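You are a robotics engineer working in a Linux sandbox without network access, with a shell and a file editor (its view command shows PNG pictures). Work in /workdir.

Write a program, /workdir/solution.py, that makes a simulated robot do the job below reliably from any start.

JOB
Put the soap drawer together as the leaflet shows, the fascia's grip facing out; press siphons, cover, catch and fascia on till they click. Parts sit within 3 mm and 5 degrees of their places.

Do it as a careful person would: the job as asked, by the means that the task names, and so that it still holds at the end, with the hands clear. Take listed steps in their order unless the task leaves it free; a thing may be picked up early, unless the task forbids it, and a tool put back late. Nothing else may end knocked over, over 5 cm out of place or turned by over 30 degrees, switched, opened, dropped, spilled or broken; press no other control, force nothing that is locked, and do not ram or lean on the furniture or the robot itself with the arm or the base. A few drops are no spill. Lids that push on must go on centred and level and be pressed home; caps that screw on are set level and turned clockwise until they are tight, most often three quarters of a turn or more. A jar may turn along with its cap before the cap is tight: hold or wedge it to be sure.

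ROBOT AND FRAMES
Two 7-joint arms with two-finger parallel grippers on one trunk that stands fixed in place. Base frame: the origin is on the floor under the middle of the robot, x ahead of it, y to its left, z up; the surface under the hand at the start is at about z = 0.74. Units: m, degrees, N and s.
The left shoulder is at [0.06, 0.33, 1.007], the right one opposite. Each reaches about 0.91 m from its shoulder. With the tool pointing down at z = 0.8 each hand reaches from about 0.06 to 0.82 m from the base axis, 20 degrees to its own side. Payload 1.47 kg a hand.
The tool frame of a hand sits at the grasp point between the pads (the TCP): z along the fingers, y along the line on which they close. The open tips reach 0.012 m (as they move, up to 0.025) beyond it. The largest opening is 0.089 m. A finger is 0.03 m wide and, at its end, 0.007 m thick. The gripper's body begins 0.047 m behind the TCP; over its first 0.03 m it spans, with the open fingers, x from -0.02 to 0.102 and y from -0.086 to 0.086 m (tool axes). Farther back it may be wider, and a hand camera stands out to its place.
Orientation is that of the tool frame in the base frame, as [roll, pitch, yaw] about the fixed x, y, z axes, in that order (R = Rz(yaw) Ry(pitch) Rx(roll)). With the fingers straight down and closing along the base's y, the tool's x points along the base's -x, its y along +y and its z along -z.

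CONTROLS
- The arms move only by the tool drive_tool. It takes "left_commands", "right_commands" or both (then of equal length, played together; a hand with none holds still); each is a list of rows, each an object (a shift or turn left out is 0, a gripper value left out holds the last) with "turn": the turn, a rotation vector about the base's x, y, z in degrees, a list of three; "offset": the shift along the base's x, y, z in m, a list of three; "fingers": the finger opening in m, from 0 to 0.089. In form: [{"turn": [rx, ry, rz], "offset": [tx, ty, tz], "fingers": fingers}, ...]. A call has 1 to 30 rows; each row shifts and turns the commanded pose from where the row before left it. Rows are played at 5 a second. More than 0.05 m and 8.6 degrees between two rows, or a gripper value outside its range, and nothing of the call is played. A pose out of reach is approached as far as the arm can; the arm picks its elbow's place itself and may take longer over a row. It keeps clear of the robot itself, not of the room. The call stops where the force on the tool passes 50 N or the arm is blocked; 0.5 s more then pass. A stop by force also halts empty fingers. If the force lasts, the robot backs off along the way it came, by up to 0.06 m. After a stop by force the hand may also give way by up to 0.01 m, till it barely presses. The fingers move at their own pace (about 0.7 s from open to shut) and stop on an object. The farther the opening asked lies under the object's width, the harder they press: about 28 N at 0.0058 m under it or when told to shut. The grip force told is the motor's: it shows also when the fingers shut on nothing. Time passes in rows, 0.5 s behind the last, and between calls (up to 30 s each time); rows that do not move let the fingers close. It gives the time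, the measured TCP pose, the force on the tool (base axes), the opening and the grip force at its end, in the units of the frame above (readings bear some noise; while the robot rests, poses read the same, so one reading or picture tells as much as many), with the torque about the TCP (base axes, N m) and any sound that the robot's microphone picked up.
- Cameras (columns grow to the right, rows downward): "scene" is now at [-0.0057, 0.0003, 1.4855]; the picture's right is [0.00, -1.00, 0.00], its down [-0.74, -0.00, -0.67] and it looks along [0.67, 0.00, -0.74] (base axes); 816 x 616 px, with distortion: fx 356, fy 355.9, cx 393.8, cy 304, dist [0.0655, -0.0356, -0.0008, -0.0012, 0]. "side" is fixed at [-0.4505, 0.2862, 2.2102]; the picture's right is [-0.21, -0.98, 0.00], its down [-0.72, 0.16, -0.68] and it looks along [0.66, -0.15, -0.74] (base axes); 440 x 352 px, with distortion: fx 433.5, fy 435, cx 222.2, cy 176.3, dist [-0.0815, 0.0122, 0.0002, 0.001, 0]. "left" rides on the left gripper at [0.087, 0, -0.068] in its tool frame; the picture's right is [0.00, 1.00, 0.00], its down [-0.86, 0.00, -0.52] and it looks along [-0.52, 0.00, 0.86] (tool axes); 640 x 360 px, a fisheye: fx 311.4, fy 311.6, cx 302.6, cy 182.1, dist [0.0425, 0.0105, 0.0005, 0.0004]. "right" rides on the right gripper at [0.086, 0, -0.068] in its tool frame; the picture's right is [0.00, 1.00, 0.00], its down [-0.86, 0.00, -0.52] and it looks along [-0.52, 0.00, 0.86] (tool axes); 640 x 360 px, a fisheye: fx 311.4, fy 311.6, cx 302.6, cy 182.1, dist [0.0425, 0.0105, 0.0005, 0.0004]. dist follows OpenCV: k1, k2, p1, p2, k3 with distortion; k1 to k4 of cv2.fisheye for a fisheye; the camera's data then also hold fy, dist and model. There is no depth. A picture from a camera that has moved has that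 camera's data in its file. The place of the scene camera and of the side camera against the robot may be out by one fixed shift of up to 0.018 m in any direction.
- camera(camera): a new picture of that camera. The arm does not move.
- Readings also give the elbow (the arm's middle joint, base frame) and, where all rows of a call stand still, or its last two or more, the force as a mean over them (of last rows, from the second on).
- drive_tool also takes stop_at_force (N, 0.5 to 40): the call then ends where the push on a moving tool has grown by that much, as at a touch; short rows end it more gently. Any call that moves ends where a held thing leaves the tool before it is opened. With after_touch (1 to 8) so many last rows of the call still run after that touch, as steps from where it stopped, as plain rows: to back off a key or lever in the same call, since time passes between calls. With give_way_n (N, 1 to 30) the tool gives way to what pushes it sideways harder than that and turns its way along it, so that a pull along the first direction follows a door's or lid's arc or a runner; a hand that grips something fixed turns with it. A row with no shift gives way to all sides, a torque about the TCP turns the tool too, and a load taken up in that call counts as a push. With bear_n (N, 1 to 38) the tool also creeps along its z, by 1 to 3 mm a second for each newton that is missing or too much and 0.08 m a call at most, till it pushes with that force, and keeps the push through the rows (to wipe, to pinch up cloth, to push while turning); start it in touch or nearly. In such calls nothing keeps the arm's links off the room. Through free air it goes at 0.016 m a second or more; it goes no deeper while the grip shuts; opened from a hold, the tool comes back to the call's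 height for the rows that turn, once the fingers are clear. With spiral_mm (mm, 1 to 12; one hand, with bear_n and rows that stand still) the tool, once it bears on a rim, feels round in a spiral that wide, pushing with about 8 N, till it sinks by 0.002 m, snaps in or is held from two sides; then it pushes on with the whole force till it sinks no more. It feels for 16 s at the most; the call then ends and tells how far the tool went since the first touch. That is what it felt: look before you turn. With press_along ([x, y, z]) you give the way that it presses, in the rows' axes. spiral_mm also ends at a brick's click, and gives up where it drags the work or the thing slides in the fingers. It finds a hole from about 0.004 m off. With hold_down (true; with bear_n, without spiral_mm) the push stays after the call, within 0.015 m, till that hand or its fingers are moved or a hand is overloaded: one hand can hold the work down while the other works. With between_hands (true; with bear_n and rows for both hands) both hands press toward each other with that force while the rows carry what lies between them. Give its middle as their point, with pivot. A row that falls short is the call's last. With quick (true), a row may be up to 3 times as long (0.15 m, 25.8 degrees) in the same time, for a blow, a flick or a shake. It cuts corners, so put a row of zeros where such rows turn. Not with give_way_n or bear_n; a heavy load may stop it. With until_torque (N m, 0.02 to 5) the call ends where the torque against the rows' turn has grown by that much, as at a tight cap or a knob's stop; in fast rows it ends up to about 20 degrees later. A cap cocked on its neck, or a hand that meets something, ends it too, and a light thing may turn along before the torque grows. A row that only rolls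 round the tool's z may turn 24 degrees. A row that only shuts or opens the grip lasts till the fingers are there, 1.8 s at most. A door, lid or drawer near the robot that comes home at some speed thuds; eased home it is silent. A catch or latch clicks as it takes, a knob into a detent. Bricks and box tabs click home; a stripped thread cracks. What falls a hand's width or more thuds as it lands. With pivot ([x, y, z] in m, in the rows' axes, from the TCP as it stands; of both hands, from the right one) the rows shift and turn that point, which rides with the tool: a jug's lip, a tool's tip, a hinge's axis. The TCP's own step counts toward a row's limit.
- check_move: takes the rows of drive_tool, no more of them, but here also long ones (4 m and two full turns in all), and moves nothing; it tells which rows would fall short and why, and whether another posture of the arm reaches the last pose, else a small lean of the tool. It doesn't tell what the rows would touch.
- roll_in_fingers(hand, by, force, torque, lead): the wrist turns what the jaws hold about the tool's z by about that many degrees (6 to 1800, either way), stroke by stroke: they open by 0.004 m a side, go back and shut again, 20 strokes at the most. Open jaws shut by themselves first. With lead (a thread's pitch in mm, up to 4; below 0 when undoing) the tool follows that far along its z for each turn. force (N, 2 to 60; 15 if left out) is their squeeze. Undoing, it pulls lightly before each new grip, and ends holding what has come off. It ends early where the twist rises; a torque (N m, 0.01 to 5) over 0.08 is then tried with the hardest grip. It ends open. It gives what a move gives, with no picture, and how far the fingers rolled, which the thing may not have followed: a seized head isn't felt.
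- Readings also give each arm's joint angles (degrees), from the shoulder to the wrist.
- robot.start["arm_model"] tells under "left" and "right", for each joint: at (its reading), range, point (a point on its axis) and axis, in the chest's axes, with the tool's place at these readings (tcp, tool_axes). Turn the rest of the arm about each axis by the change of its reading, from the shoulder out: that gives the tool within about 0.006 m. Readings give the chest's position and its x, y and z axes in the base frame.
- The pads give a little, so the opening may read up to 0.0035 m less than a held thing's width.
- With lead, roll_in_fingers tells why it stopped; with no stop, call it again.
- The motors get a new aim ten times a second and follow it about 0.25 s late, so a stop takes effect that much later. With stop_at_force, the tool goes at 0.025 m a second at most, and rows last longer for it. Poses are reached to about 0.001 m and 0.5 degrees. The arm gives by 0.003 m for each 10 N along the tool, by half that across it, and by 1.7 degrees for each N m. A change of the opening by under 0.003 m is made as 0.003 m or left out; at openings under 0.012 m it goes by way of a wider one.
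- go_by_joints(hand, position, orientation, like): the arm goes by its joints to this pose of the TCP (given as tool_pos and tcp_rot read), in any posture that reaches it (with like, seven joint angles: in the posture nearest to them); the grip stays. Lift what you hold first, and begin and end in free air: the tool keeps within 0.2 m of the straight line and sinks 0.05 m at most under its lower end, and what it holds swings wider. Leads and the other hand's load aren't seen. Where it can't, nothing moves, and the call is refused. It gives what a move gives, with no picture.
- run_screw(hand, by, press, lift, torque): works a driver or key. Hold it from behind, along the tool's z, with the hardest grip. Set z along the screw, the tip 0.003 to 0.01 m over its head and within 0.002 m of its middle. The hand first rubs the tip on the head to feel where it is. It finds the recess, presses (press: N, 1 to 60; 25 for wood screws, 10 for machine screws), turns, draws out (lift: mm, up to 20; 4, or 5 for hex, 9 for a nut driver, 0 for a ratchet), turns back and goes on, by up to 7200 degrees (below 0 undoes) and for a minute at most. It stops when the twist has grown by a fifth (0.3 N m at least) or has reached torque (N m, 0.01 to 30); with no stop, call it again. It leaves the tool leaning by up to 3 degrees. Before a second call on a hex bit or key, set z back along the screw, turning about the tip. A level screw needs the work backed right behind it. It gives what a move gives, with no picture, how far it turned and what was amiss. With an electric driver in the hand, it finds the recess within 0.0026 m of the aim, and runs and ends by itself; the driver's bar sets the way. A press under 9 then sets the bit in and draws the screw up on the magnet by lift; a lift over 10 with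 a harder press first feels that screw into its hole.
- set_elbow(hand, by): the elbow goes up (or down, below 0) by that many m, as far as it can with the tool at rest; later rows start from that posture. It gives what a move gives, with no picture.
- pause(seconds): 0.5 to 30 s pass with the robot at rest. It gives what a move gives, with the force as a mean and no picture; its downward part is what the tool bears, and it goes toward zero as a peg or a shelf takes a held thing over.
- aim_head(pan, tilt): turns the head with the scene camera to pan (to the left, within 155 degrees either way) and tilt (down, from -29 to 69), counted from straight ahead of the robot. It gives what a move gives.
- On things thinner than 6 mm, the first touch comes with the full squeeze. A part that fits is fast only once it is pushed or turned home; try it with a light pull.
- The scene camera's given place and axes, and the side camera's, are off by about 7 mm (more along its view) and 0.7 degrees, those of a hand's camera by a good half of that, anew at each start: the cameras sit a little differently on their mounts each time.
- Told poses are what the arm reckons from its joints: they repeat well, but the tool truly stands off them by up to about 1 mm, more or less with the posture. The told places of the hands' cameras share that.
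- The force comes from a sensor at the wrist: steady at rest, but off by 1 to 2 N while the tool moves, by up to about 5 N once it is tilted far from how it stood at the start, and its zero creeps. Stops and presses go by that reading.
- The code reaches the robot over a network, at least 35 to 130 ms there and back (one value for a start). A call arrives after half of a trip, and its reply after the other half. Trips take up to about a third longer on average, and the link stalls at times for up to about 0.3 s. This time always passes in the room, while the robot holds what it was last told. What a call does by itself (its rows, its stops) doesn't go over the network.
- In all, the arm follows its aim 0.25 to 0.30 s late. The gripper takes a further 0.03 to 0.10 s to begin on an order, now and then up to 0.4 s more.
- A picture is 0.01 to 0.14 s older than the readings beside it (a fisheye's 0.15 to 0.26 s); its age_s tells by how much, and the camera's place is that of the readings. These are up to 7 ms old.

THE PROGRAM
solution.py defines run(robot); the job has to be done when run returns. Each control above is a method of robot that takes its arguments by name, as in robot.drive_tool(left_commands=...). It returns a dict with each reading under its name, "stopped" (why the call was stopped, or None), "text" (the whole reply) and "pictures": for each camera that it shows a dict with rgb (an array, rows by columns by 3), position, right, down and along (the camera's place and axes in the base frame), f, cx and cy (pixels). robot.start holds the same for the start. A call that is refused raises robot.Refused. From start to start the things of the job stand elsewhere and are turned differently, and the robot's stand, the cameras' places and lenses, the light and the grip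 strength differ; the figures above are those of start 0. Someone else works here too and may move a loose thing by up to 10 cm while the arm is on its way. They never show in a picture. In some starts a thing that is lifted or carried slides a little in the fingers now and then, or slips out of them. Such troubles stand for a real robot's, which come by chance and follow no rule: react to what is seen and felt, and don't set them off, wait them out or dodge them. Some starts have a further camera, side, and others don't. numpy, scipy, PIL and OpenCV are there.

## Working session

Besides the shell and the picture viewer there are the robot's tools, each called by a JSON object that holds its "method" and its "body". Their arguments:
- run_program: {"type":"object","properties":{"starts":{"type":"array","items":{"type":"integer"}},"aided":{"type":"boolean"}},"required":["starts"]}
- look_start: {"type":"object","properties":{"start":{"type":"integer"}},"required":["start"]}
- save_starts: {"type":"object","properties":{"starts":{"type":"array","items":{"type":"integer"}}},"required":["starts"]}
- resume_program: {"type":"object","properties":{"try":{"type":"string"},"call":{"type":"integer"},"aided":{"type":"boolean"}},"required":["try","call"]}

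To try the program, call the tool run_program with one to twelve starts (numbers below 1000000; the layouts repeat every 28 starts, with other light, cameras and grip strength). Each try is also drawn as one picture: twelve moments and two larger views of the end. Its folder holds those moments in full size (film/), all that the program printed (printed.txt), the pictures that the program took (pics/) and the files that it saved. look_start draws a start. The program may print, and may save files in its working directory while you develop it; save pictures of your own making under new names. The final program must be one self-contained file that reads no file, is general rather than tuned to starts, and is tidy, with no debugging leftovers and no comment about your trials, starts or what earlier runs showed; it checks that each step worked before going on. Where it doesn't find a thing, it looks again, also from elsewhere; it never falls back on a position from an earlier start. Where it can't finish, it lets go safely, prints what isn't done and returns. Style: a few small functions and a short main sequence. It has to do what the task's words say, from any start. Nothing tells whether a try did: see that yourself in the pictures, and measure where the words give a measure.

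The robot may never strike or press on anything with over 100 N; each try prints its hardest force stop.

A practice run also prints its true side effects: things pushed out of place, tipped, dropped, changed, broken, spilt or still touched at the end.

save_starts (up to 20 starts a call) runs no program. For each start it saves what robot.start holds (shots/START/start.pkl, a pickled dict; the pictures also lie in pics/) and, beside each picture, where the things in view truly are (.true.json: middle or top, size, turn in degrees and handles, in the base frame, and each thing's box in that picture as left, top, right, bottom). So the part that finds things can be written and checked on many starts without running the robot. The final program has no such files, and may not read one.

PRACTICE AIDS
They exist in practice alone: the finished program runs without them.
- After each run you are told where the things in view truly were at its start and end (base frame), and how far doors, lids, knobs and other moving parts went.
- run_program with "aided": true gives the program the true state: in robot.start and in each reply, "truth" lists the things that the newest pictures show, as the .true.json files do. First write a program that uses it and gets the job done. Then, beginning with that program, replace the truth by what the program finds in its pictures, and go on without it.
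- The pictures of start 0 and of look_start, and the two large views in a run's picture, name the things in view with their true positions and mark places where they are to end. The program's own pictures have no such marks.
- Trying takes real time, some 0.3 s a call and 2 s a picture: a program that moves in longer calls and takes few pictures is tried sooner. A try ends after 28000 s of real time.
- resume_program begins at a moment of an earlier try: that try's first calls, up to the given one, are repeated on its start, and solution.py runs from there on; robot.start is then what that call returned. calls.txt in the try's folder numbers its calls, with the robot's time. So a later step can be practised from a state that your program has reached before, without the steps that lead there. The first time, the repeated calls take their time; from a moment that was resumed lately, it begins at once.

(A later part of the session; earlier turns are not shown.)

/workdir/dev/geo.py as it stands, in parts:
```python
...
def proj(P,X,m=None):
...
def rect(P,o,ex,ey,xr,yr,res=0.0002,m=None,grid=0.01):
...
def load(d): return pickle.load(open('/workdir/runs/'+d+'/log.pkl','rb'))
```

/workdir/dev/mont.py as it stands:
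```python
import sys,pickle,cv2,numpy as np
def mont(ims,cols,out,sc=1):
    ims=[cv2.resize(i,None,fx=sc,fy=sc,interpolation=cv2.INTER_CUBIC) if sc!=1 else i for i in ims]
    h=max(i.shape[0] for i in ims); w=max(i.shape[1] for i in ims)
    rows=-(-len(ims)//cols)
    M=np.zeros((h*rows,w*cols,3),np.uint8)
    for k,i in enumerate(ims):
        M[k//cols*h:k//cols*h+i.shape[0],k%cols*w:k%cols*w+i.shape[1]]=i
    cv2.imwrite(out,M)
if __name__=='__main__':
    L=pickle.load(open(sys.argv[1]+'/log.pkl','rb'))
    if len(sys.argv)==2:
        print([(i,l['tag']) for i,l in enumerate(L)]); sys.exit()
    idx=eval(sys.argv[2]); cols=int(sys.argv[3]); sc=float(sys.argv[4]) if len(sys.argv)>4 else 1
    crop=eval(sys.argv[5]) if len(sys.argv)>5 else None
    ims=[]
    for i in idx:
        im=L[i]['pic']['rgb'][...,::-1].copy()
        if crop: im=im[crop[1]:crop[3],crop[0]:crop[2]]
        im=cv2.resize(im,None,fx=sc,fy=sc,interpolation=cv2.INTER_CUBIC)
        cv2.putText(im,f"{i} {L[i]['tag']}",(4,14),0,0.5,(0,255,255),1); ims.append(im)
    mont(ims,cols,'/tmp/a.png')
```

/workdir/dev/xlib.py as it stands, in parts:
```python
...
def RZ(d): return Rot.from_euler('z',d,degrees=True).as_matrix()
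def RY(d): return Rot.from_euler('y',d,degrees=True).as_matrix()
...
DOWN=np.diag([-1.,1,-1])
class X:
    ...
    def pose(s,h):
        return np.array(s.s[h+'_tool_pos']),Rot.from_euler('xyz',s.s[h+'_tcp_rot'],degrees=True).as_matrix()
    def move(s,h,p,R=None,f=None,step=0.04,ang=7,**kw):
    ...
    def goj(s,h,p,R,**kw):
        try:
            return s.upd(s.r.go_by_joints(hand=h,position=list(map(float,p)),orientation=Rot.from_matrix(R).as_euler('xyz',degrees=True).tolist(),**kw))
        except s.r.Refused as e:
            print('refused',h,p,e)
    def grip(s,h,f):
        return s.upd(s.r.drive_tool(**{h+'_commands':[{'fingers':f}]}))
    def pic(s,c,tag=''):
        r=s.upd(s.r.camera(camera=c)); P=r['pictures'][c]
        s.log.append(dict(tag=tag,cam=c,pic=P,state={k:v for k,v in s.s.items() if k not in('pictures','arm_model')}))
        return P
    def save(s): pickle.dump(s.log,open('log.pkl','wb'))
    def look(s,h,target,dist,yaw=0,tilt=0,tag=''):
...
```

View /tmp/a.png

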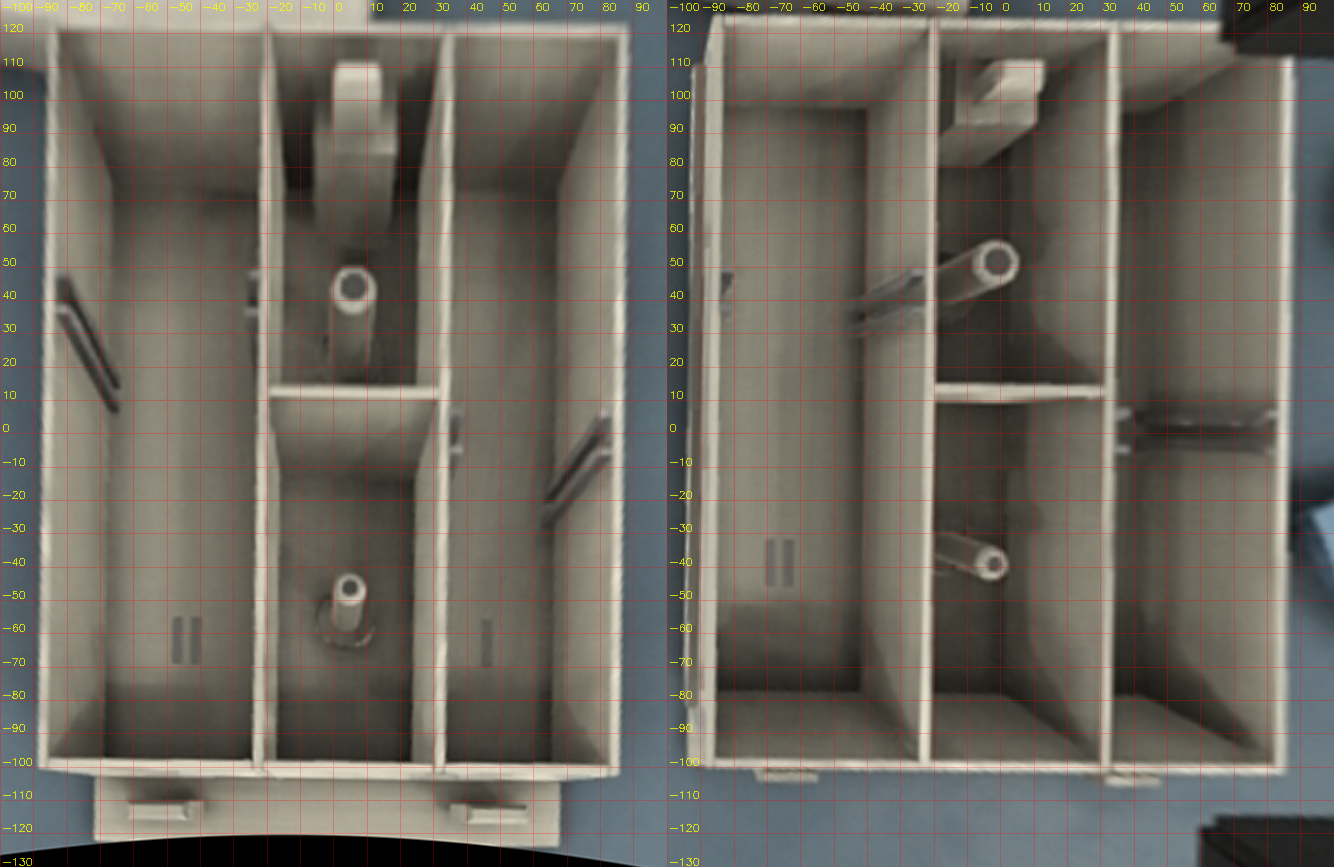

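```bash
cd /workdir/dev; cat > fit0.py <<'E'
from geo import *
from scipy.ndimage import map_coordinates, gaussian_filter1d
def seg(a,b,n):
    t=np.linspace(0,1,n)[:,None]; return np.asarray(a,float)*(1-t)+np.asarray(b,float)*t
def measure(img,uv,nrm,rng,w=None):
    # strongest rising edge along nrm
    s=np.arange(-rng-1.5,rng+1.51,0.5); tan=nrm[:,::-1]*[1,-1]
    prof=0
    for k in (-2,-1,0,1,2):
        q=(uv[:,None]+s[None,:,None]*nrm[:,None]+k*tan[:,None]).astype(np.float32)
        prof=prof+cv2.remap(img,q[...,0],q[...,1],cv2.INTER_CUBIC,borderMode=cv2.BORDER_REPLICATE)/5
    g=gaussian_filter1d(prof,1.2,axis=1,order=1)*2
    g=g[:,2:-2]; s=s[2:-2]
    k=np.argmax(g[:,1:-1],1)+1; i=np.arange(len(k))
    a,b,c=g[i,k-1],g[i,k],g[i,k+1]
    ok=(b>=a)&(b>=c)
    d=s[k]+0.5*np.clip(0.5*(a-c)/np.minimum(a-2*b+c,-1e-6),-1,1)
    return d,b*ok
def solve(views,pred,x0,sig,ranges,verbose=True,minstr=3):
    # pred(x,k)->(pts,inside) 3D, mount
    x=np.array(x0,float); sig=np.array(sig,float); free=np.where(sig>0)[0]
    for rng in ranges:
        Js=[];rs=[];ws=[];info=[]
        for k,v in enumerate(views):
            X,T,N,m=pred(x,k); P=v['pic']
            uv=proj(P,X,m); t=proj(P,X+T*1e-4,m)-uv; t/=np.linalg.norm(t,axis=1)[:,None]
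            n=t[:,::-1]*[1,-1]; n*=np.sign(((proj(P,X+N*1e-4,m)-uv)*n).sum(1))[:,None]
            ok=(uv[:,0]>8)&(uv[:,0]<632)&(uv[:,1]>8)&(uv[:,1]<352)
            ok&=~v['mask'][np.clip(uv[:,1],0,359).astype(int),np.clip(uv[:,0],0,639).astype(int)]
            d,st=measure(v['g'],uv,n,rng); ok&=st>minstr
            J=np.zeros((ok.sum(),len(free)))
            for j,f in enumerate(free):
                x2=x.copy(); x2[f]+=sig[f]*1e-3
                X2,_,_,m2=pred(x2,k)
                if np.array_equal(X2,X) and np.array_equal(m2,m): continue
                J[:,j]=((proj(P,X2[ok],m2)-uv[ok])*n[ok]).sum(1)*1e3
            Js.append(J);rs.append(d[ok]);ws.append(np.minimum(st[ok]/12,1));info.append((uv[ok],n[ok],np.where(ok)[0]))
        J=np.vstack(Js);r=np.concatenate(rs);w0=np.concatenate(ws)
        dx=np.zeros(len(free)); pr=(x-x0)[free]/sig[free]
        for it in range(8):
            e=r-J@dx; sc=max(0.25,1.5*np.median(abs(e)))
            w=w0/(1+(e/sc)**2)/sc**2/10
            H=J.T@(J*w[:,None])+np.eye(len(free))
            dx=np.linalg.solve(H,J.T@(w*r)-pr)
        x[free]+=dx*sig[free]
        if verbose: print(rng,len(r),np.median(abs(r)),np.median(abs(e)))
    sd=np.zeros(len(x)); sd[free]=np.sqrt(np.diag(np.linalg.inv(H)))*sig[free]
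    return x,sd,info,rs
def prep(L):
    for v in L:
        v['g']=cv2.cvtColor(v['pic']['rgb'],cv2.COLOR_RGB2GRAY).astype(np.float32)
        m=np.zeros((360,640),np.uint8)
        for pl in ([(145,215),(185,215),(205,290),(185,360),(55,360)],[(420,215),(460,215),(560,360),(435,360),(405,290)]): cv2.fillPoly(m,[np.array(pl)],1)
        v['mask']=m>0
    return L
def rim(d):
    xl,xa,xb,xr,yf,ym,yb,t=d
    X=[];T=[];N=[]
    for x in (xl,xa,xb,xr):
        for s in (-1,1):
            p=seg((x+s*t/2,-.104,0),(x+s*t/2,.104,0),40); p=p[abs(p[:,1])>.004]
            X.append(p);T.append(p*0+[0,1,0]);N.append(p*0+[-s,0,0])
    for y,spans in ((yf,[(-.08,-.027,11),(-.017,.027,9),(.037,.08,9)]),(yb,[(-.08,-.027,11),(-.017,.027,9),(.037,.08,9)]),(ym,[(-.017,.027,9)])):
        for a,b,n in spans:
            for s in (-1,1):
                p=seg((a,y+s*t/2,0),(b,y+s*t/2,0),n)
                X.append(p);T.append(p*0+[1,0,0]);N.append(p*0+[0,-s,0])
    return np.vstack(X),np.vstack(T),np.vstack(N)
if __name__=='__main__':
    L=prep(load('006_start9'))
    nv=len(L)
    def pred(x,k):
        X,T,N=rim([-x[4],x[5],x[6],x[4],-x[7],x[8],x[7],x[9]]); R=RZ(x[3])
        m=x[10:19] if L[k]['cam']=='left' else x[19:28]
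        return X@R.T+x[:3]+x[28+3*k:31+3*k],T@R.T,N@R.T,m
    x0=np.r_[0.577,0.0862,0.792,-89.5,.0845,-.022,.032,.11,0.001,.0025,np.zeros(18+3*nv)]
    ms=[.003]*3+[.01]*3
    sig=np.r_[.01,.01,.003,2,[.002]*5,.001,ms,0,0,0,ms,0,0,0,np.zeros(3*nv)]
    x,sd,info,rs=solve(L,pred,x0,sig,[14,10,6,4,3,2])
    print(x[:10]*1e3,x[10:19]*1e3,x[19:28]*1e3,sd[:28]*1e3,sep='\n')
    sig[28:]=0.0005
    x,sd,info,rs=solve(L,pred,x,sig,[3,2,2])
    print(x[:10]*1e3,x[10:19]*1e3,x[19:28]*1e3,sd[:28]*1e3,sep='\n')
    print((x[28:].reshape(-1,3)*1e3).round(2).T)
    pickle.dump(x,open('/tmp/x9.pkl','wb'))
    sig[16:19]=sig[25:28]=[.01,2,2]
    x,sd,info,rs=solve(L,pred,x,sig,[2,2])
    print(x[:10]*1e3,x[10:19]*1e3,x[19:28]*1e3,sd[:28]*1e3,sep='\n')
E
time python3 fit0.py
```

```text
14 9771 2.4478597790002823 0.30340902320610574
10 9619 0.3165136128664017 0.29022277780582684
6 9583 0.27969369292259216 0.2778900534446044
4 9546 0.2714809402823448 0.2679179680429462
3 9505 0.2616747170686722 0.2585946444050715
2 9335 0.25084421038627625 0.24918852299003563
[   576.3016     86.2887    791.1121 -89448.4339     83.466     -20.5194     32.4806    108.4056      1.5196      2.8435]
[-1.1352 -1.0869  6.7273 -4.2816  4.7687 -3.1811  0.      0.      0.    ]
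[ 4.0904  3.7735 -7.9446 -4.0049 -3.5567 -0.5615  0.      0.      0.    ]
[ 0.0278  0.0216  0.0797 14.9795  0.0278  0.0295  0.0299  0.0348  0.0558  0.0207  0.0552  0.0545  0.0915  0.2785  0.2608  0.2505  0.      0.      0.
  0.4151  0.3747  0.1484  1.5631  1.6391  0.8303  0.      0.      0.    ]
3 9488 0.25632862001657486 0.1453979723488794
2 9510 0.13970369845628738 0.1381853234706819
2 9521 0.13765187561511993 0.13724552096992254
[   576.5503     86.1456    791.0124 -89534.355      83.471     -20.51       32.4687    108.4387      1.5058      2.8499]
[-0.8439 -0.9629  6.7896 -3.9325  3.3489 -2.1135  0.      0.      0.    ]
[ 2.8482  2.1244 -8.5359 -8.1871 -2.1751  3.1797  0.      0.      0.    ]
[ 0.1059  0.1081  0.3824 53.7344  0.1122  0.0343  0.0479  0.145   0.0399  0.0141  0.1486  0.1844  0.4195  0.3086  0.4498  0.8833  0.      0.      0.
  0.3224  0.3316  0.5073  0.7885  0.913   0.9231  0.      0.      0.    ]
[[-0.03 -0.21 -0.24 -0.27 -0.46 -0.24 -0.21 -0.11 -0.09 -0.06 -0.2   0.03 -0.01  0.08 -0.31  0.01 -0.24 -0.35  0.01 -0.22  0.14 -0.06 -0.38 -0.06 -0.29 -0.17
   0.97  0.87  0.72  0.47  0.93]
 [ 0.15 -0.01 -0.05  0.09  0.31  0.02  0.11  0.5   0.46  0.03 -0.   -0.11 -0.01  0.22  0.15 -0.01  0.21  0.04  0.19  0.1   0.59  0.41  0.08  0.25 -0.02  0.19
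  -0.66 -0.59 -0.54 -0.8  -1.28]
 [-0.13  0.06  0.03  0.05  0.04 -0.04  0.07 -0.38 -0.09  0.13  0.03  0.19 -0.03  0.18 -0.07  0.22 -0.    0.1   0.19 -0.02 -0.17 -0.01  0.07  0.18 -0.   -0.04
   0.16  0.02 -0.01 -0.5  -0.22]]
2 9521 0.1375270038843155 0.13788591914731607
2 9519 0.13689130544662476 0.136894066675665
[   576.5597     86.1434    790.9549 -89540.694      83.5057    -20.5231     32.4728    108.4881      1.5048      2.8459]
[  -0.8784   -1.0005    7.1011   -2.5724    1.0568   -1.9777   -1.6014 -777.0286 -426.8094]
[   2.7554    1.9078   -9.3567   -8.108    -4.0794    3.2895    3.2041 -708.2587 -282.7642]
[   0.1065    0.1082    0.3834   54.3339    0.1135    0.0345    0.0483    0.1477    0.04      0.0141    0.1568    0.1951    0.4478    1.0106    1.1713
    0.8886    0.8683  413.2262  378.5735    0.3582    0.3703    0.9197    3.1623    2.96      0.933     3.211  1076.0863 1099.8261]
real	0m15.056s
user	0m16.320s
sys	0m0.256s
```

```bash
cd /workdir/dev; cat > m9.py <<'E'
from fit0 import *
L=prep(load('006_start9')); x9=pickle.load(open('/tmp/x9.pkl','rb')); Rs=RZ(x9[3])
def W(X,k): return (np.asarray(X)*1e-3-[0,0,0.051])@Rs.T+x9[:3]+x9[28+3*k:31+3*k]
def M(k): return x9[10:19] if L[k]['cam']=='left' else x9[19:28]
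def rc(k,o,ex,ey,xr,yr,res=0.1,grid=5):
    return rect(L[k]['pic'],W(o,k),Rs@ex,Rs@ey,np.array(xr)*1e-3,np.array(yr)*1e-3,res*1e-3,M(k),grid*1e-3)
def circ(c,r,n=24,s=1):
    a=np.linspace(0,2*np.pi,n,endpoint=False); u=np.c_[np.cos(a),np.sin(a),0*a]
    return c+r*u,np.cross([0,0,1],u),u*s
if __name__=='__main__':
    for c in ([6,-52,35,2.5],[6,42,35,4]):
        ks=[0,1,2,3,4,5,6,7,8,9]+([16,17,18] if c[1]<0 else [17,19,20,21])
        def pred(x,j):
            X,T,N=circ(x[:3],x[3]); k=ks[j]
            return W(X,k),T@Rs.T,N@Rs.T,M(k)
        x,sd,_,_=solve([L[k] for k in ks],pred,c,[5,5,5,1],[8,8,5,3,2,2],False)
        print(x,sd)
E
python3 m9.py
python3 - <<'E'
from m9 import *
ex,ey,ez=np.eye(3)
ims=[rc(11,(0,-122,0),ex,ez,(30,90),(-5,55),0.12),rc(13,(0,-122,0),ex,ez,(30,90),(-5,55),0.12),rc(12,(0,0,24),ex,ey,(30,90),(-150,-90),0.12),
rc(21,(0,0,52),ex,ey,(-24,36),(60,120),0.12),rc(19,(0,0,52),ex,ey,(-24,36),(60,120),0.12),rc(19,(0,0,40),ex,ey,(-24,36),(60,120),0.12)]
mont(ims,3,'/tmp/a.png')
E
```

```text
[  6.0293 -52.0429  38.9961   2.1686] [0.0764 0.0766 0.1909 0.0545]
[ 5.9873 41.9579 39.1917  4.2495] [0.0614 0.0718 0.1539 0.0435]
```

View /tmp/a.png

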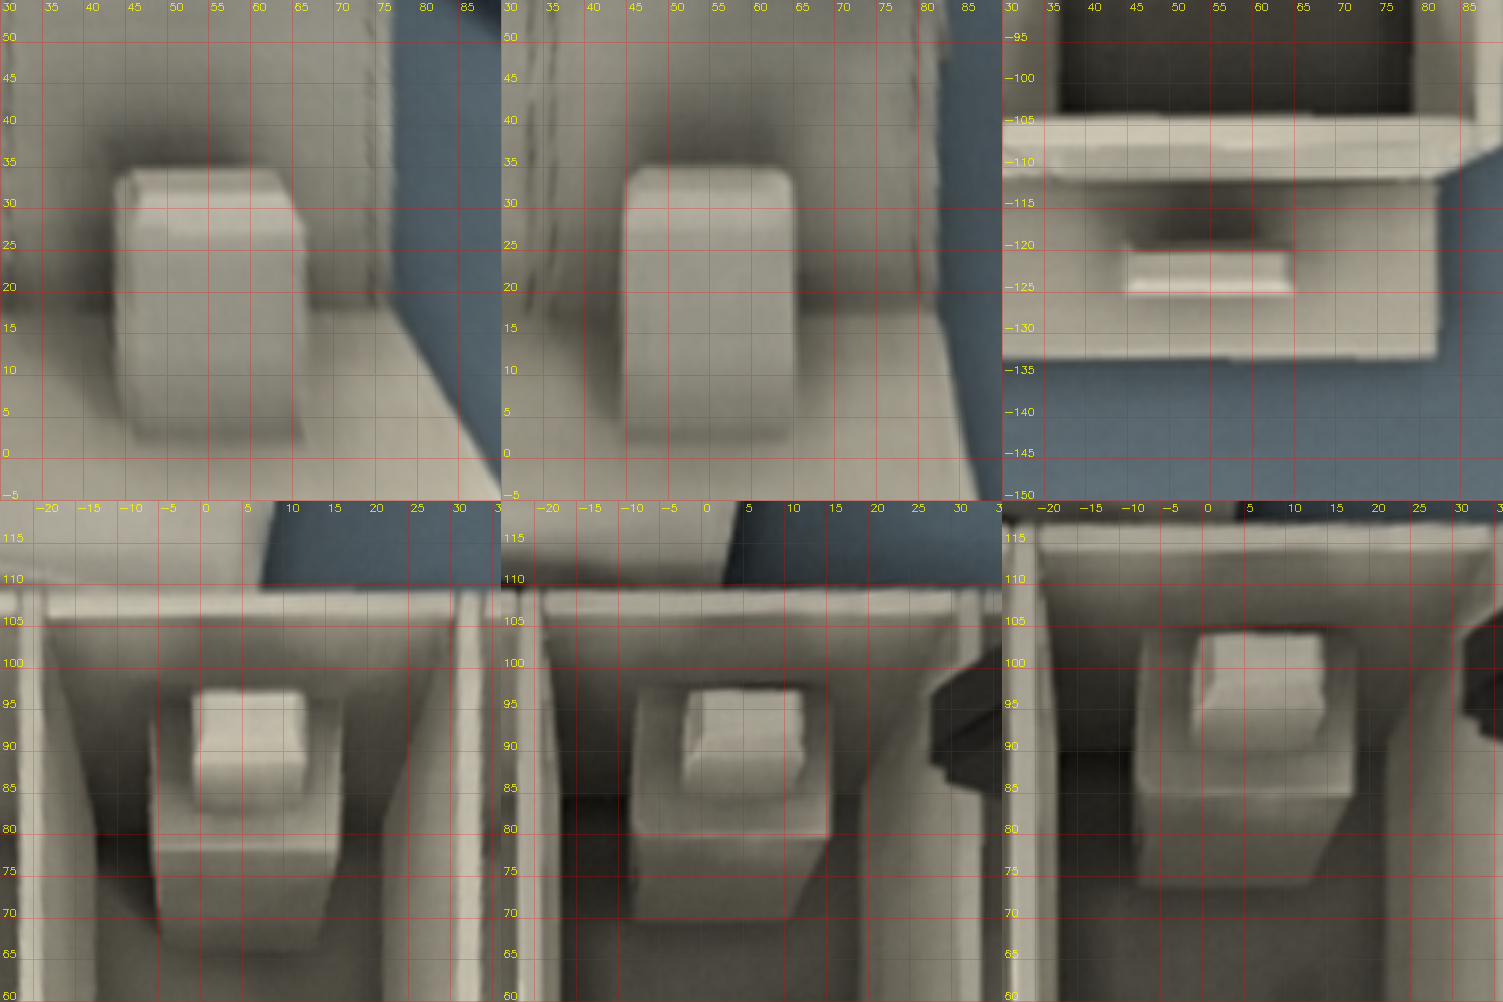

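```bash
cd /workdir/dev; cat >> m9.py <<'E'
def avg(ks,o,ex,ey,xr,yr,res=0.1,grid=5,label=''):
    im=np.median([rc(k,o,ex,ey,xr,yr,res,0) for k in ks],0)
    lo,hi=np.percentile(im,[0.5,99.8]); im=np.clip((im-lo)/(hi-lo)*255,0,255).astype(np.uint8)
    o_=im.copy()
    for g in np.arange(np.ceil(xr[0]/grid),xr[1]/grid):
        c=int(round((g*grid-xr[0])/res)); cv2.line(o_,(c,0),(c,9999),(0,0,255),1); cv2.putText(im,'%d'%round(g*grid),(c+2,10),0,0.35,(0,255,255))
    for g in np.arange(np.ceil(yr[0]/grid),yr[1]/grid):
        c=int(round((yr[1]-g*grid)/res)); cv2.line(o_,(0,c),(9999,c),(0,0,255),1); cv2.putText(im,'%d'%round(g*grid),(2,c-2),0,0.35,(0,255,255))
    im=cv2.addWeighted(im,0.75,o_,0.25,0); cv2.putText(im,label or str(o),(30,30),0,0.5,(0,255,0))
    return im
E
python3 - <<'E'
from m9 import *
ex,ey,ez=np.eye(3)
ks=[1,2,3,4,5,6,7,8,9,19,20,21,22,23]
ims=[avg(ks,(0,0,z),ex,ey,(-12,24),(78,114)) for z in (52,49,38,35)]
ims+=[avg([1,2,3,4,5,6,7,8,9,19,20,22,23],(0,0,48),ex,ey,xr,(12,48)) for xr in((-90,-54),(-45,-9))]
ims+=[avg([0,1,2,3,4,5,6,7,8,9,24,25],(0,0,48),ex,ey,xr,(-30,6)) for xr in((24,60),(54,90))]
ims+=[avg([0,1,10,11,12,13,14,15,18],(0,0,z),ex,ey,(37,73),(-140,-104)) for z in(33,29,3)]
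ims+=[avg([0,1,2,3,5,6,9,16,17,18],(0,0,z),ex,ey,(-12,24),(-70,-34)) for z in(36,)]
mont(ims,4,'/tmp/a.png')
E
```

```text
(no output)
```

View /tmp/a.png

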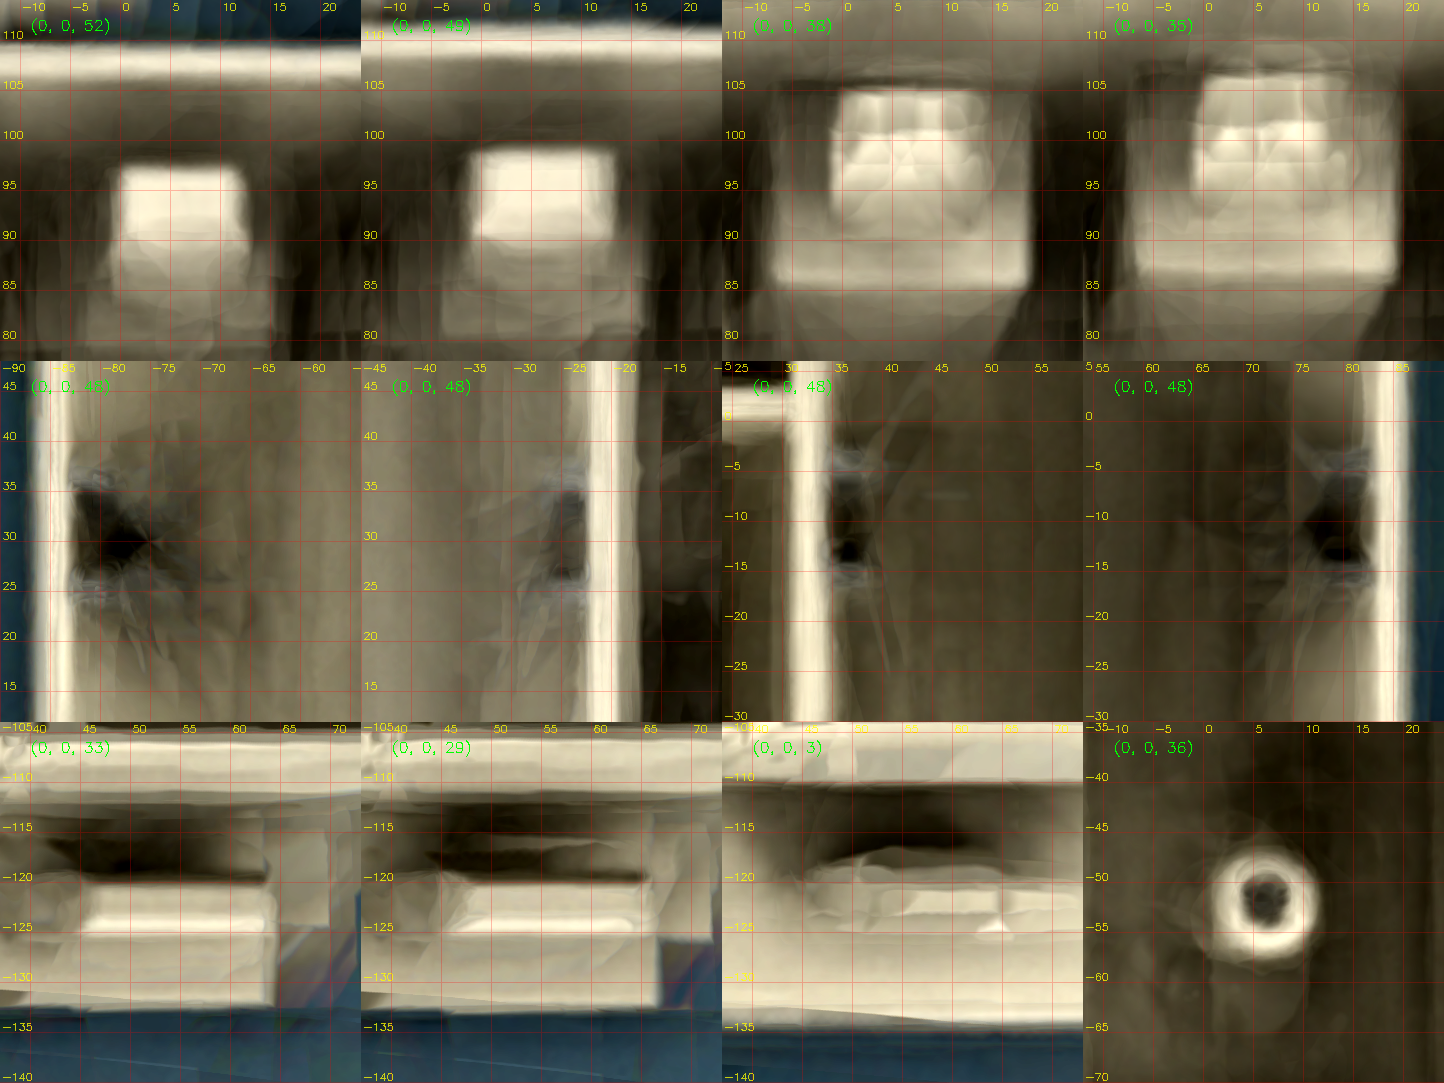

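```bash
cd /workdir/dev; cat > kin.py <<'E'
class Arm:
    def __init__(s,start,h):
        m=start['arm_model'][h]; C=np.array(start['chest axes']).T; c=np.array(start['chest position'])
        s.q0=np.radians(m['at']); s.lim=np.radians(m['range']); s.pt=np.array(m['point'])@C.T+c
        s.ax=np.array(m['axis'])@C.T; s.ax/=np.linalg.norm(s.ax,axis=1)[:,None]
        s.tcp=C@m['tcp']+c; s.R0=Rot.from_matrix(C@np.array(m['tool_axes']).T).as_matrix()
    def fk(s,q):
        q=np.atleast_2d(q); n=len(q); R=np.tile(np.eye(3),(n,1,1)); t=np.zeros((n,3)); P=[];A=[]
        for j in range(7):
            P.append(R@s.pt[j]+t); A.append(R@s.ax[j])
            R=R@Rot.from_rotvec((q[:,j]-s.q0[j])[:,None]*s.ax[j]).as_matrix(); t=P[-1]-R@s.pt[j]
        return R@s.tcp+t,R@s.R0,np.stack(P,1),np.stack(A,1)
E
python3 - <<'E'
exec(open('xlib.py').read()); exec(open('kin.py').read())
from geo import load
st=pickle.load(open('../shots/9/start.pkl','rb'))
for h in('left','right'):
    a=Arm(st,h); p,R,P,A=a.fk(np.zeros(7)); print(h,p,R,P,A,sep='\n')
    for l in load('006_start9')[::6]:
        s=l['state']; p,R,_,_=a.fk(np.radians(s[h+'_joint angles'])); print(p[0]-s[h+'_tool_pos'],Rot.from_matrix(R[0].T@Rot.from_euler('xyz',s[h+'_tcp_rot'],degrees=True).as_matrix()).as_rotvec(degrees=True))
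E
cat > e1.py <<'E'
def run(robot):
    x=X(robot); t0=time.time()
    def T(m): print(m,'real %.1f'%(time.time()-t0),'clock',x.s['clock'])
    T('start')
    x.move('left',[0.45,0.3,1.05],DOWN);T('mv')
    x.goj('right',[0.45,-0.08,1.0],DOWN,like=[45,0,0,100,0,80,-135]);T('goj'); print(x.s['right_joint angles'])
    # left camera looks along -y, camera above
    al=np.array([0,-1.,0]); 
    R=RZ(-90)@RY(-90-31.2)@RZ(180)@DOWN
    c=np.array([0.44,0.2,1.07]); p=c-R@[.087,0,-.068]
    print(R,R@[-.517,0,.856],p)
    R=RZ(-90)@RY(31.2-90)@DOWN; p=c-R@[.087,0,-.068]; print(R@[-.517,0,.856],p)
    x.move('left',p,R);T('mv'); print(x.s['left_joint angles'])
    robot.pause(seconds=0.5);T('pause')
    x.pic('left','side open');T('pic')
    x.grip('right',0.02);T('grip'); robot.pause(seconds=0.5); x.pic('left','side 20'); x.pic('right','own 20')
    x.move('right',[0.45,-0.08,1.0],RZ(-90)@DOWN);T('mv'); print(x.s['right_joint angles'])
    for f in (0.02,0.0,0.04,0.072,0.089):
        r=x.grip('right',f); robot.pause(seconds=0.5); x.pic('left','front %g'%f); x.pic('right','own %g'%f); print(f,x.s['right_width'],x.s['right_grip_force'],x.s['right_tool_pos'])
    T('pics')
    x.move('right',[0.45,-0.15,0.88],DOWN); robot.pause(seconds=0.5); x.pic('left','wrist'); print(x.s['right_joint angles'])
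    x.move('right',[0.35,-0.4,1.05],DOWN); x.move('left',[0.45,0.3,1.05],DOWN)
    TT={t['name']:t for t in robot.start['truth']}
    t=TT['liquid gate']
    for yaw,tilt in ((-11,55),(-11,35),(80,45),(-100,45),(169,35)):
        x.look('left',[0.665,0.417,0.785],0.18,yaw,tilt,'plates')
    T('end')
    x.save()
E
cat xlib.py e1.py > ../solution.py
```

```text
left
[[-0.041   0.3302  1.8894]]
[[[-1.      0.0004  0.    ]
  [-0.0004 -1.      0.0001]
  [ 0.      0.0001  1.    ]]]
[[[ 0.06    0.3301  1.0071]
  [ 0.06    0.3301  1.0071]
  [ 0.06    0.3302  1.3001]
  [ 0.1124  0.3302  1.3001]
  [ 0.035   0.3302  1.6427]
  [ 0.035   0.3302  1.6427]
  [-0.041   0.3302  1.7396]]]
[[[ 0.      0.     -1.    ]
  [-0.0004  1.      0.    ]
  [-0.0001 -0.     -1.    ]
  [-0.0004  1.     -0.0001]
  [-0.0001 -0.     -1.    ]
  [-0.0005  1.     -0.    ]
  [-0.     -0.0001 -1.    ]]]
[0.0002 0.0004 0.0003] [-0.0242  0.018  -0.0365]
[0.0003 0.0004 0.0002] [-0.0689 -0.0554  0.0162]
[0.0001 0.0002 0.0002] [-0.0331  0.0344  0.0544]
[-0.0001  0.0003  0.    ] [ 0.0132 -0.0777 -0.0152]
[ 0.0002 -0.      0.0006] [ 0.0652 -0.0053 -0.0392]
[0.0002 0.     0.0001] [ 0.0434 -0.0382 -0.0504]
right
[[-0.0409 -0.33    1.8894]]
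[[[-1.      0.0004 -0.0001]
  [-0.0004 -1.     -0.0001]
  [-0.0001 -0.0001  1.    ]]]
[[[ 0.0602 -0.3299  1.0071]
  [ 0.0602 -0.3299  1.0071]
  [ 0.0603 -0.3299  1.3001]
  [ 0.1127 -0.3298  1.3001]
  [ 0.0351 -0.3299  1.6426]
  [ 0.0351 -0.3299  1.6426]
  [-0.0408 -0.33    1.7396]]]
[[[ 0.      0.      1.    ]
  [-0.0004  1.      0.    ]
  [ 0.      0.      1.    ]
  [-0.0004  1.     -0.    ]
  [ 0.     -0.      1.    ]
  [-0.0004  1.      0.0001]
  [-0.0001 -0.0001  1.    ]]]
[ 0.0003  0.0004 -0.    ] [ 0.0144 -0.1064  0.1195]
[ 0.0001 -0.0001 -0.    ] [ 0.0145 -0.1063  0.0195]
[0.0003 0.0001 0.0005] [-0.051  -0.0442  0.0625]
[0.0003 0.0001 0.0005] [-0.051  -0.0442  0.0625]
[0.0003 0.0001 0.0005] [-0.051  -0.0442  0.0625]
[ 0.0009 -0.0003  0.0005] [-0.0779  0.0111 -0.0773]
```

{"method": "run_program", "body": {"starts": [9], "aided": true}}

```text
start 9: the program ran to its end; ended at 71 s after 59 calls; force stops 0; side effects: none; picture: runs/007_start9/film.png
truly, at the start (base frame, m): soap drawer shell middle [0.565, 0.086, 0.766], turned -89.0 degrees; liquid gate middle [0.644, 0.422, 0.778], turned -101.0 degrees; prewash divider middle [0.687, 0.413, 0.778], turned -101.0 degrees; blue siphon middle [0.597, 0.289, 0.75], turned -123.0 degrees; green siphon middle [0.65, -0.083, 0.752], turned 176.0 degrees; softener cover middle [0.537, -0.113, 0.753], turned 24.0 degrees; release catch middle [0.441, -0.179, 0.749], turned -73.0 degrees; drawer fascia middle [0.759, 0.169, 0.751], turned 80.0 degrees; slotted block middle [0.665, 0.417, 0.749], turned -11.0 degrees
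truly, at the end (base frame, m): soap drawer shell middle [0.565, 0.086, 0.766], turned -89.0 degrees; liquid gate middle [0.644, 0.422, 0.778], turned -101.0 degrees; prewash divider middle [0.687, 0.413, 0.778], turned -101.0 degrees; blue siphon middle [0.597, 0.289, 0.75], turned -123.0 degrees; green siphon middle [0.65, -0.083, 0.752], turned 176.0 degrees; softener cover middle [0.537, -0.113, 0.753], turned 24.0 degrees; release catch middle [0.441, -0.179, 0.749], turned -73.0 degrees; drawer fascia middle [0.759, 0.169, 0.751], turned 80.0 degrees; slotted block middle [0.665, 0.417, 0.749], turned -11.0 degrees
start real 0.0 clock 0.0
mv real 1.3 clock 0.8
goj real 3.3 clock 2.2
[47.0, -2.2, -14.0, 113.9, -0.7, 68.5, -146.9]
[[-0.     -1.      0.    ]
 [ 0.518  -0.     -0.8554]
 [ 0.8554 -0.      0.518 ]] [ 0.     -1.      0.0012] [0.44   0.0968 1.0308]
[ 0.     -1.     -0.0012] [0.44   0.0968 1.1092]
short left [0.44   0.0968 1.1092] [0.4408 0.1336 1.0994]
mv real 8.9 clock 6.2
[129.7, -115.5, -40.0, 129.6, -73.4, 94.6, -175.4]
pause real 11.4 clock 6.2
pic real 13.0 clock 6.2
grip real 14.8 clock 8.9
mv real 23.7 clock 13.6
[43.4, -2.3, -10.5, 114.1, -0.6, 68.2, -56.8]
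0.02 0.0196 0.1 [0.4502, -0.0796, 0.9997]
0.0 0.0 22.8 [0.4502, -0.0797, 0.9997]
0.04 0.0401 0.1 [0.4502, -0.0797, 0.9997]
0.072 0.072 0.1 [0.4502, -0.0797, 0.9997]
0.089 0.0887 0.1 [0.4502, -0.0797, 0.9997]
pics real 57.5 clock 24.9
[39.7, -0.8, -14.9, 133.2, -0.4, 47.7, -154.7]
end real 161.7 clock 70.6
```

```bash
cd /workdir/runs/007*; python3 /workdir/dev/mont.py . 
```

```text
[(0, 'side open'), (1, 'side 20'), (2, 'own 20'), (3, 'front 0.02'), (4, 'own 0.02'), (5, 'front 0'), (6, 'own 0'), (7, 'front 0.04'), (8, 'own 0.04'), (9, 'front 0.072'), (10, 'own 0.072'), (11, 'front 0.089'), (12, 'own 0.089'), (13, 'wrist'), (14, 'plates'), (15, 'plates'), (16, 'plates'), (17, 'plates'), (18, 'plates')]
```

```bash
cd /workdir/dev; python3 - <<'E'
from geo import *
L=load('007_start9'); x9=pickle.load(open('/tmp/x9.pkl','rb')); m=x9[10:19]
def tool(k,h='right'):
    s=L[k]['state']; return np.array(s[h+'_tool_pos']),Rot.from_euler('xyz',s[h+'_tcp_rot'],degrees=True).as_matrix()
ims=[]
p,R=tool(1); ims.append(rect(L[1]['pic'],p,R[:,0],-R[:,2],(-.08,.13),(-.04,.2),0.0005,m))
for k in (3,5,11):
    p,R=tool(k); s=np.sign((np.array(L[k]['pic']['position'])-p)@R[:,0]); ims.append(rect(L[k]['pic'],p+s*R[:,0]*0.012,R[:,1],-R[:,2],(-.105,.105),(-.04,.2),0.0005,m))
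mont(ims,4,'/tmp/a.png')
mont([L[k]['pic']['rgb'][...,::-1] for k in (13,2,6,14,16,18)],3,'/tmp/b.png',0.8)
E
```

```text
(no output)
```

View /tmp/a.png

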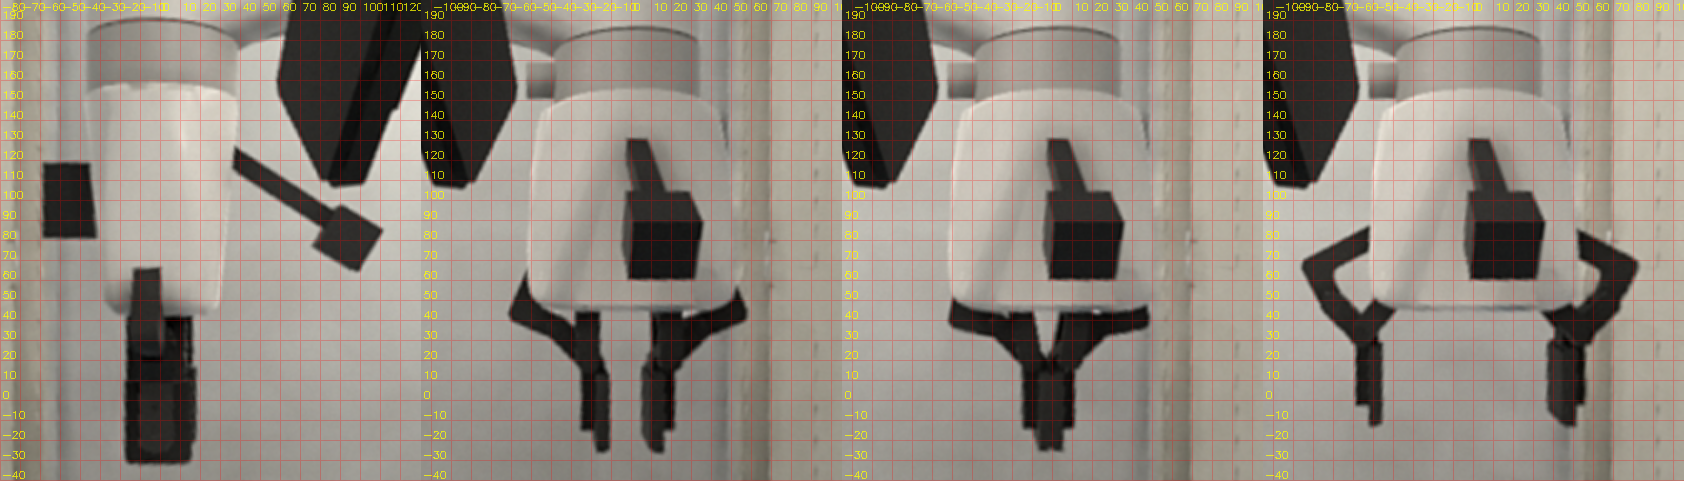

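View /tmp/b.png

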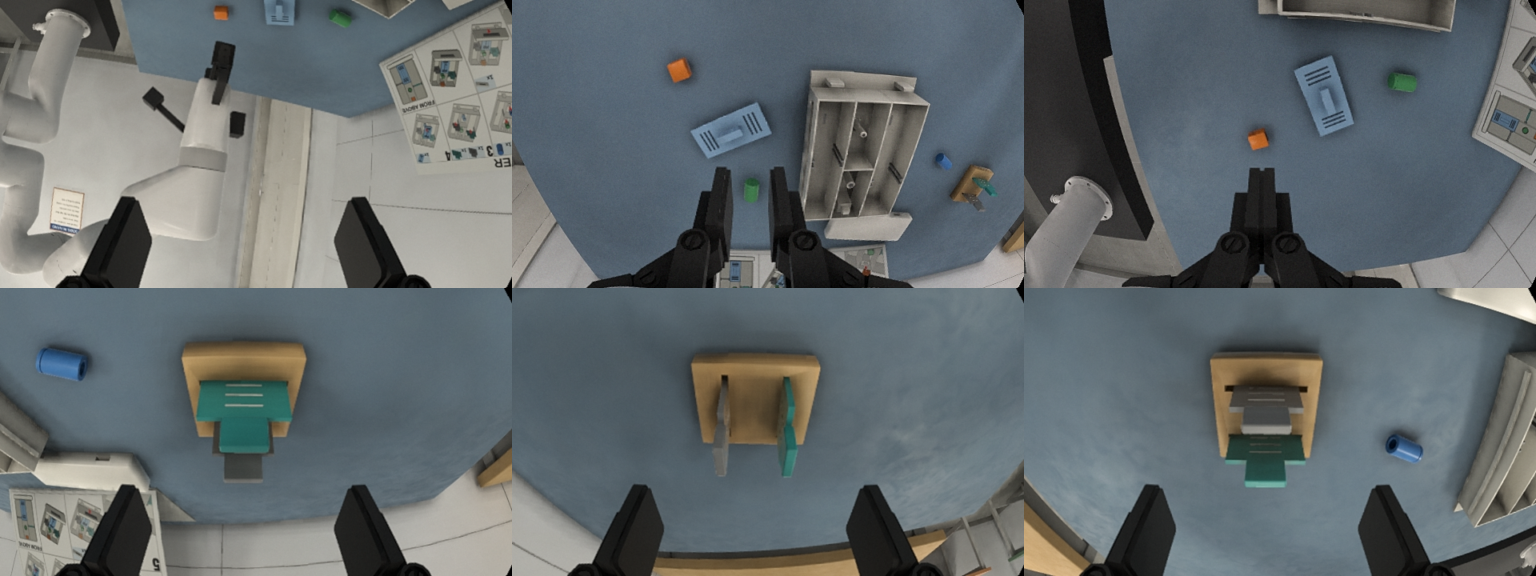

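```bash
cd /workdir/dev; python3 - <<'E'
from geo import *
L=load('007_start9'); x9=pickle.load(open('/tmp/x9.pkl','rb')); m=x9[10:19]
R=RZ(-101); ez=np.array([0,0,1.]); ims=[]
for k,c in ((14,[0.644,0.422,0.74]),(18,[0.687,0.413,0.74])):
    c=np.array(c); s=np.sign((np.array(L[k]['pic']['position'])-c)@R[:,1])
    ims.append(rect(L[k]['pic'],c+s*R[:,1]*0.003,R[:,0],ez,(-.045,.045),(-0.005,.085),0.0002,m,0.005))
ims.append(rect(L[16]['pic'],[0.665,0.417,0.758],R[:,0],R[:,1],(-.045,.045),(-0.045,.045),0.0002,m,0.005))
ims.append(rect(L[16]['pic'],[0.665,0.417,0.812],R[:,0],R[:,1],(-.045,.045),(-0.045,.045),0.0002,m,0.005))
mont(ims,4,'/tmp/a.png')
E
cat > e1.py <<'E'
def run(robot):
    x=X(robot); t0=time.time()
    TT={t['name']:t for t in robot.start['truth']}
    def lk(h,c,d,yaw,tilt,tag):
        R=RZ(yaw)@RY(31.2-tilt)@DOWN; al=R@np.array([-.517,0,.856]); p=np.asarray(c)-al*d-R@np.array([.087,0,-.068])
        x.move(h,p,R,step=0.048,ang=8.4); x.pic(h,tag)
    x.move('left',[0.35,0.4,1.05])
    for n,views in (('softener cover',((24,5),(24,55),(114,50),(114,5))),('release catch',((17,55),(17,5),(107,30),(197,55))),('green siphon',((176,55),(86,10),(-4,45)))):
        for yaw,tilt in views:
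            p0,R0=x.pose('right')
            lk('right',TT[n]['centre'],0.155 if 'cover' not in n else 0.165,yaw,tilt,n)
    x.move('right',[0.35,-0.35,1.05])
    for yaw,tilt in ((-10,40),(-10,60),(-60,45)):
        lk('left',TT['drawer fascia']['centre'],0.2,yaw,tilt,'fascia')
    print(time.time()-t0,x.s['clock'])
    x.save()
E
cat xlib.py e1.py > ../solution.py
```

```text
(no output)
```

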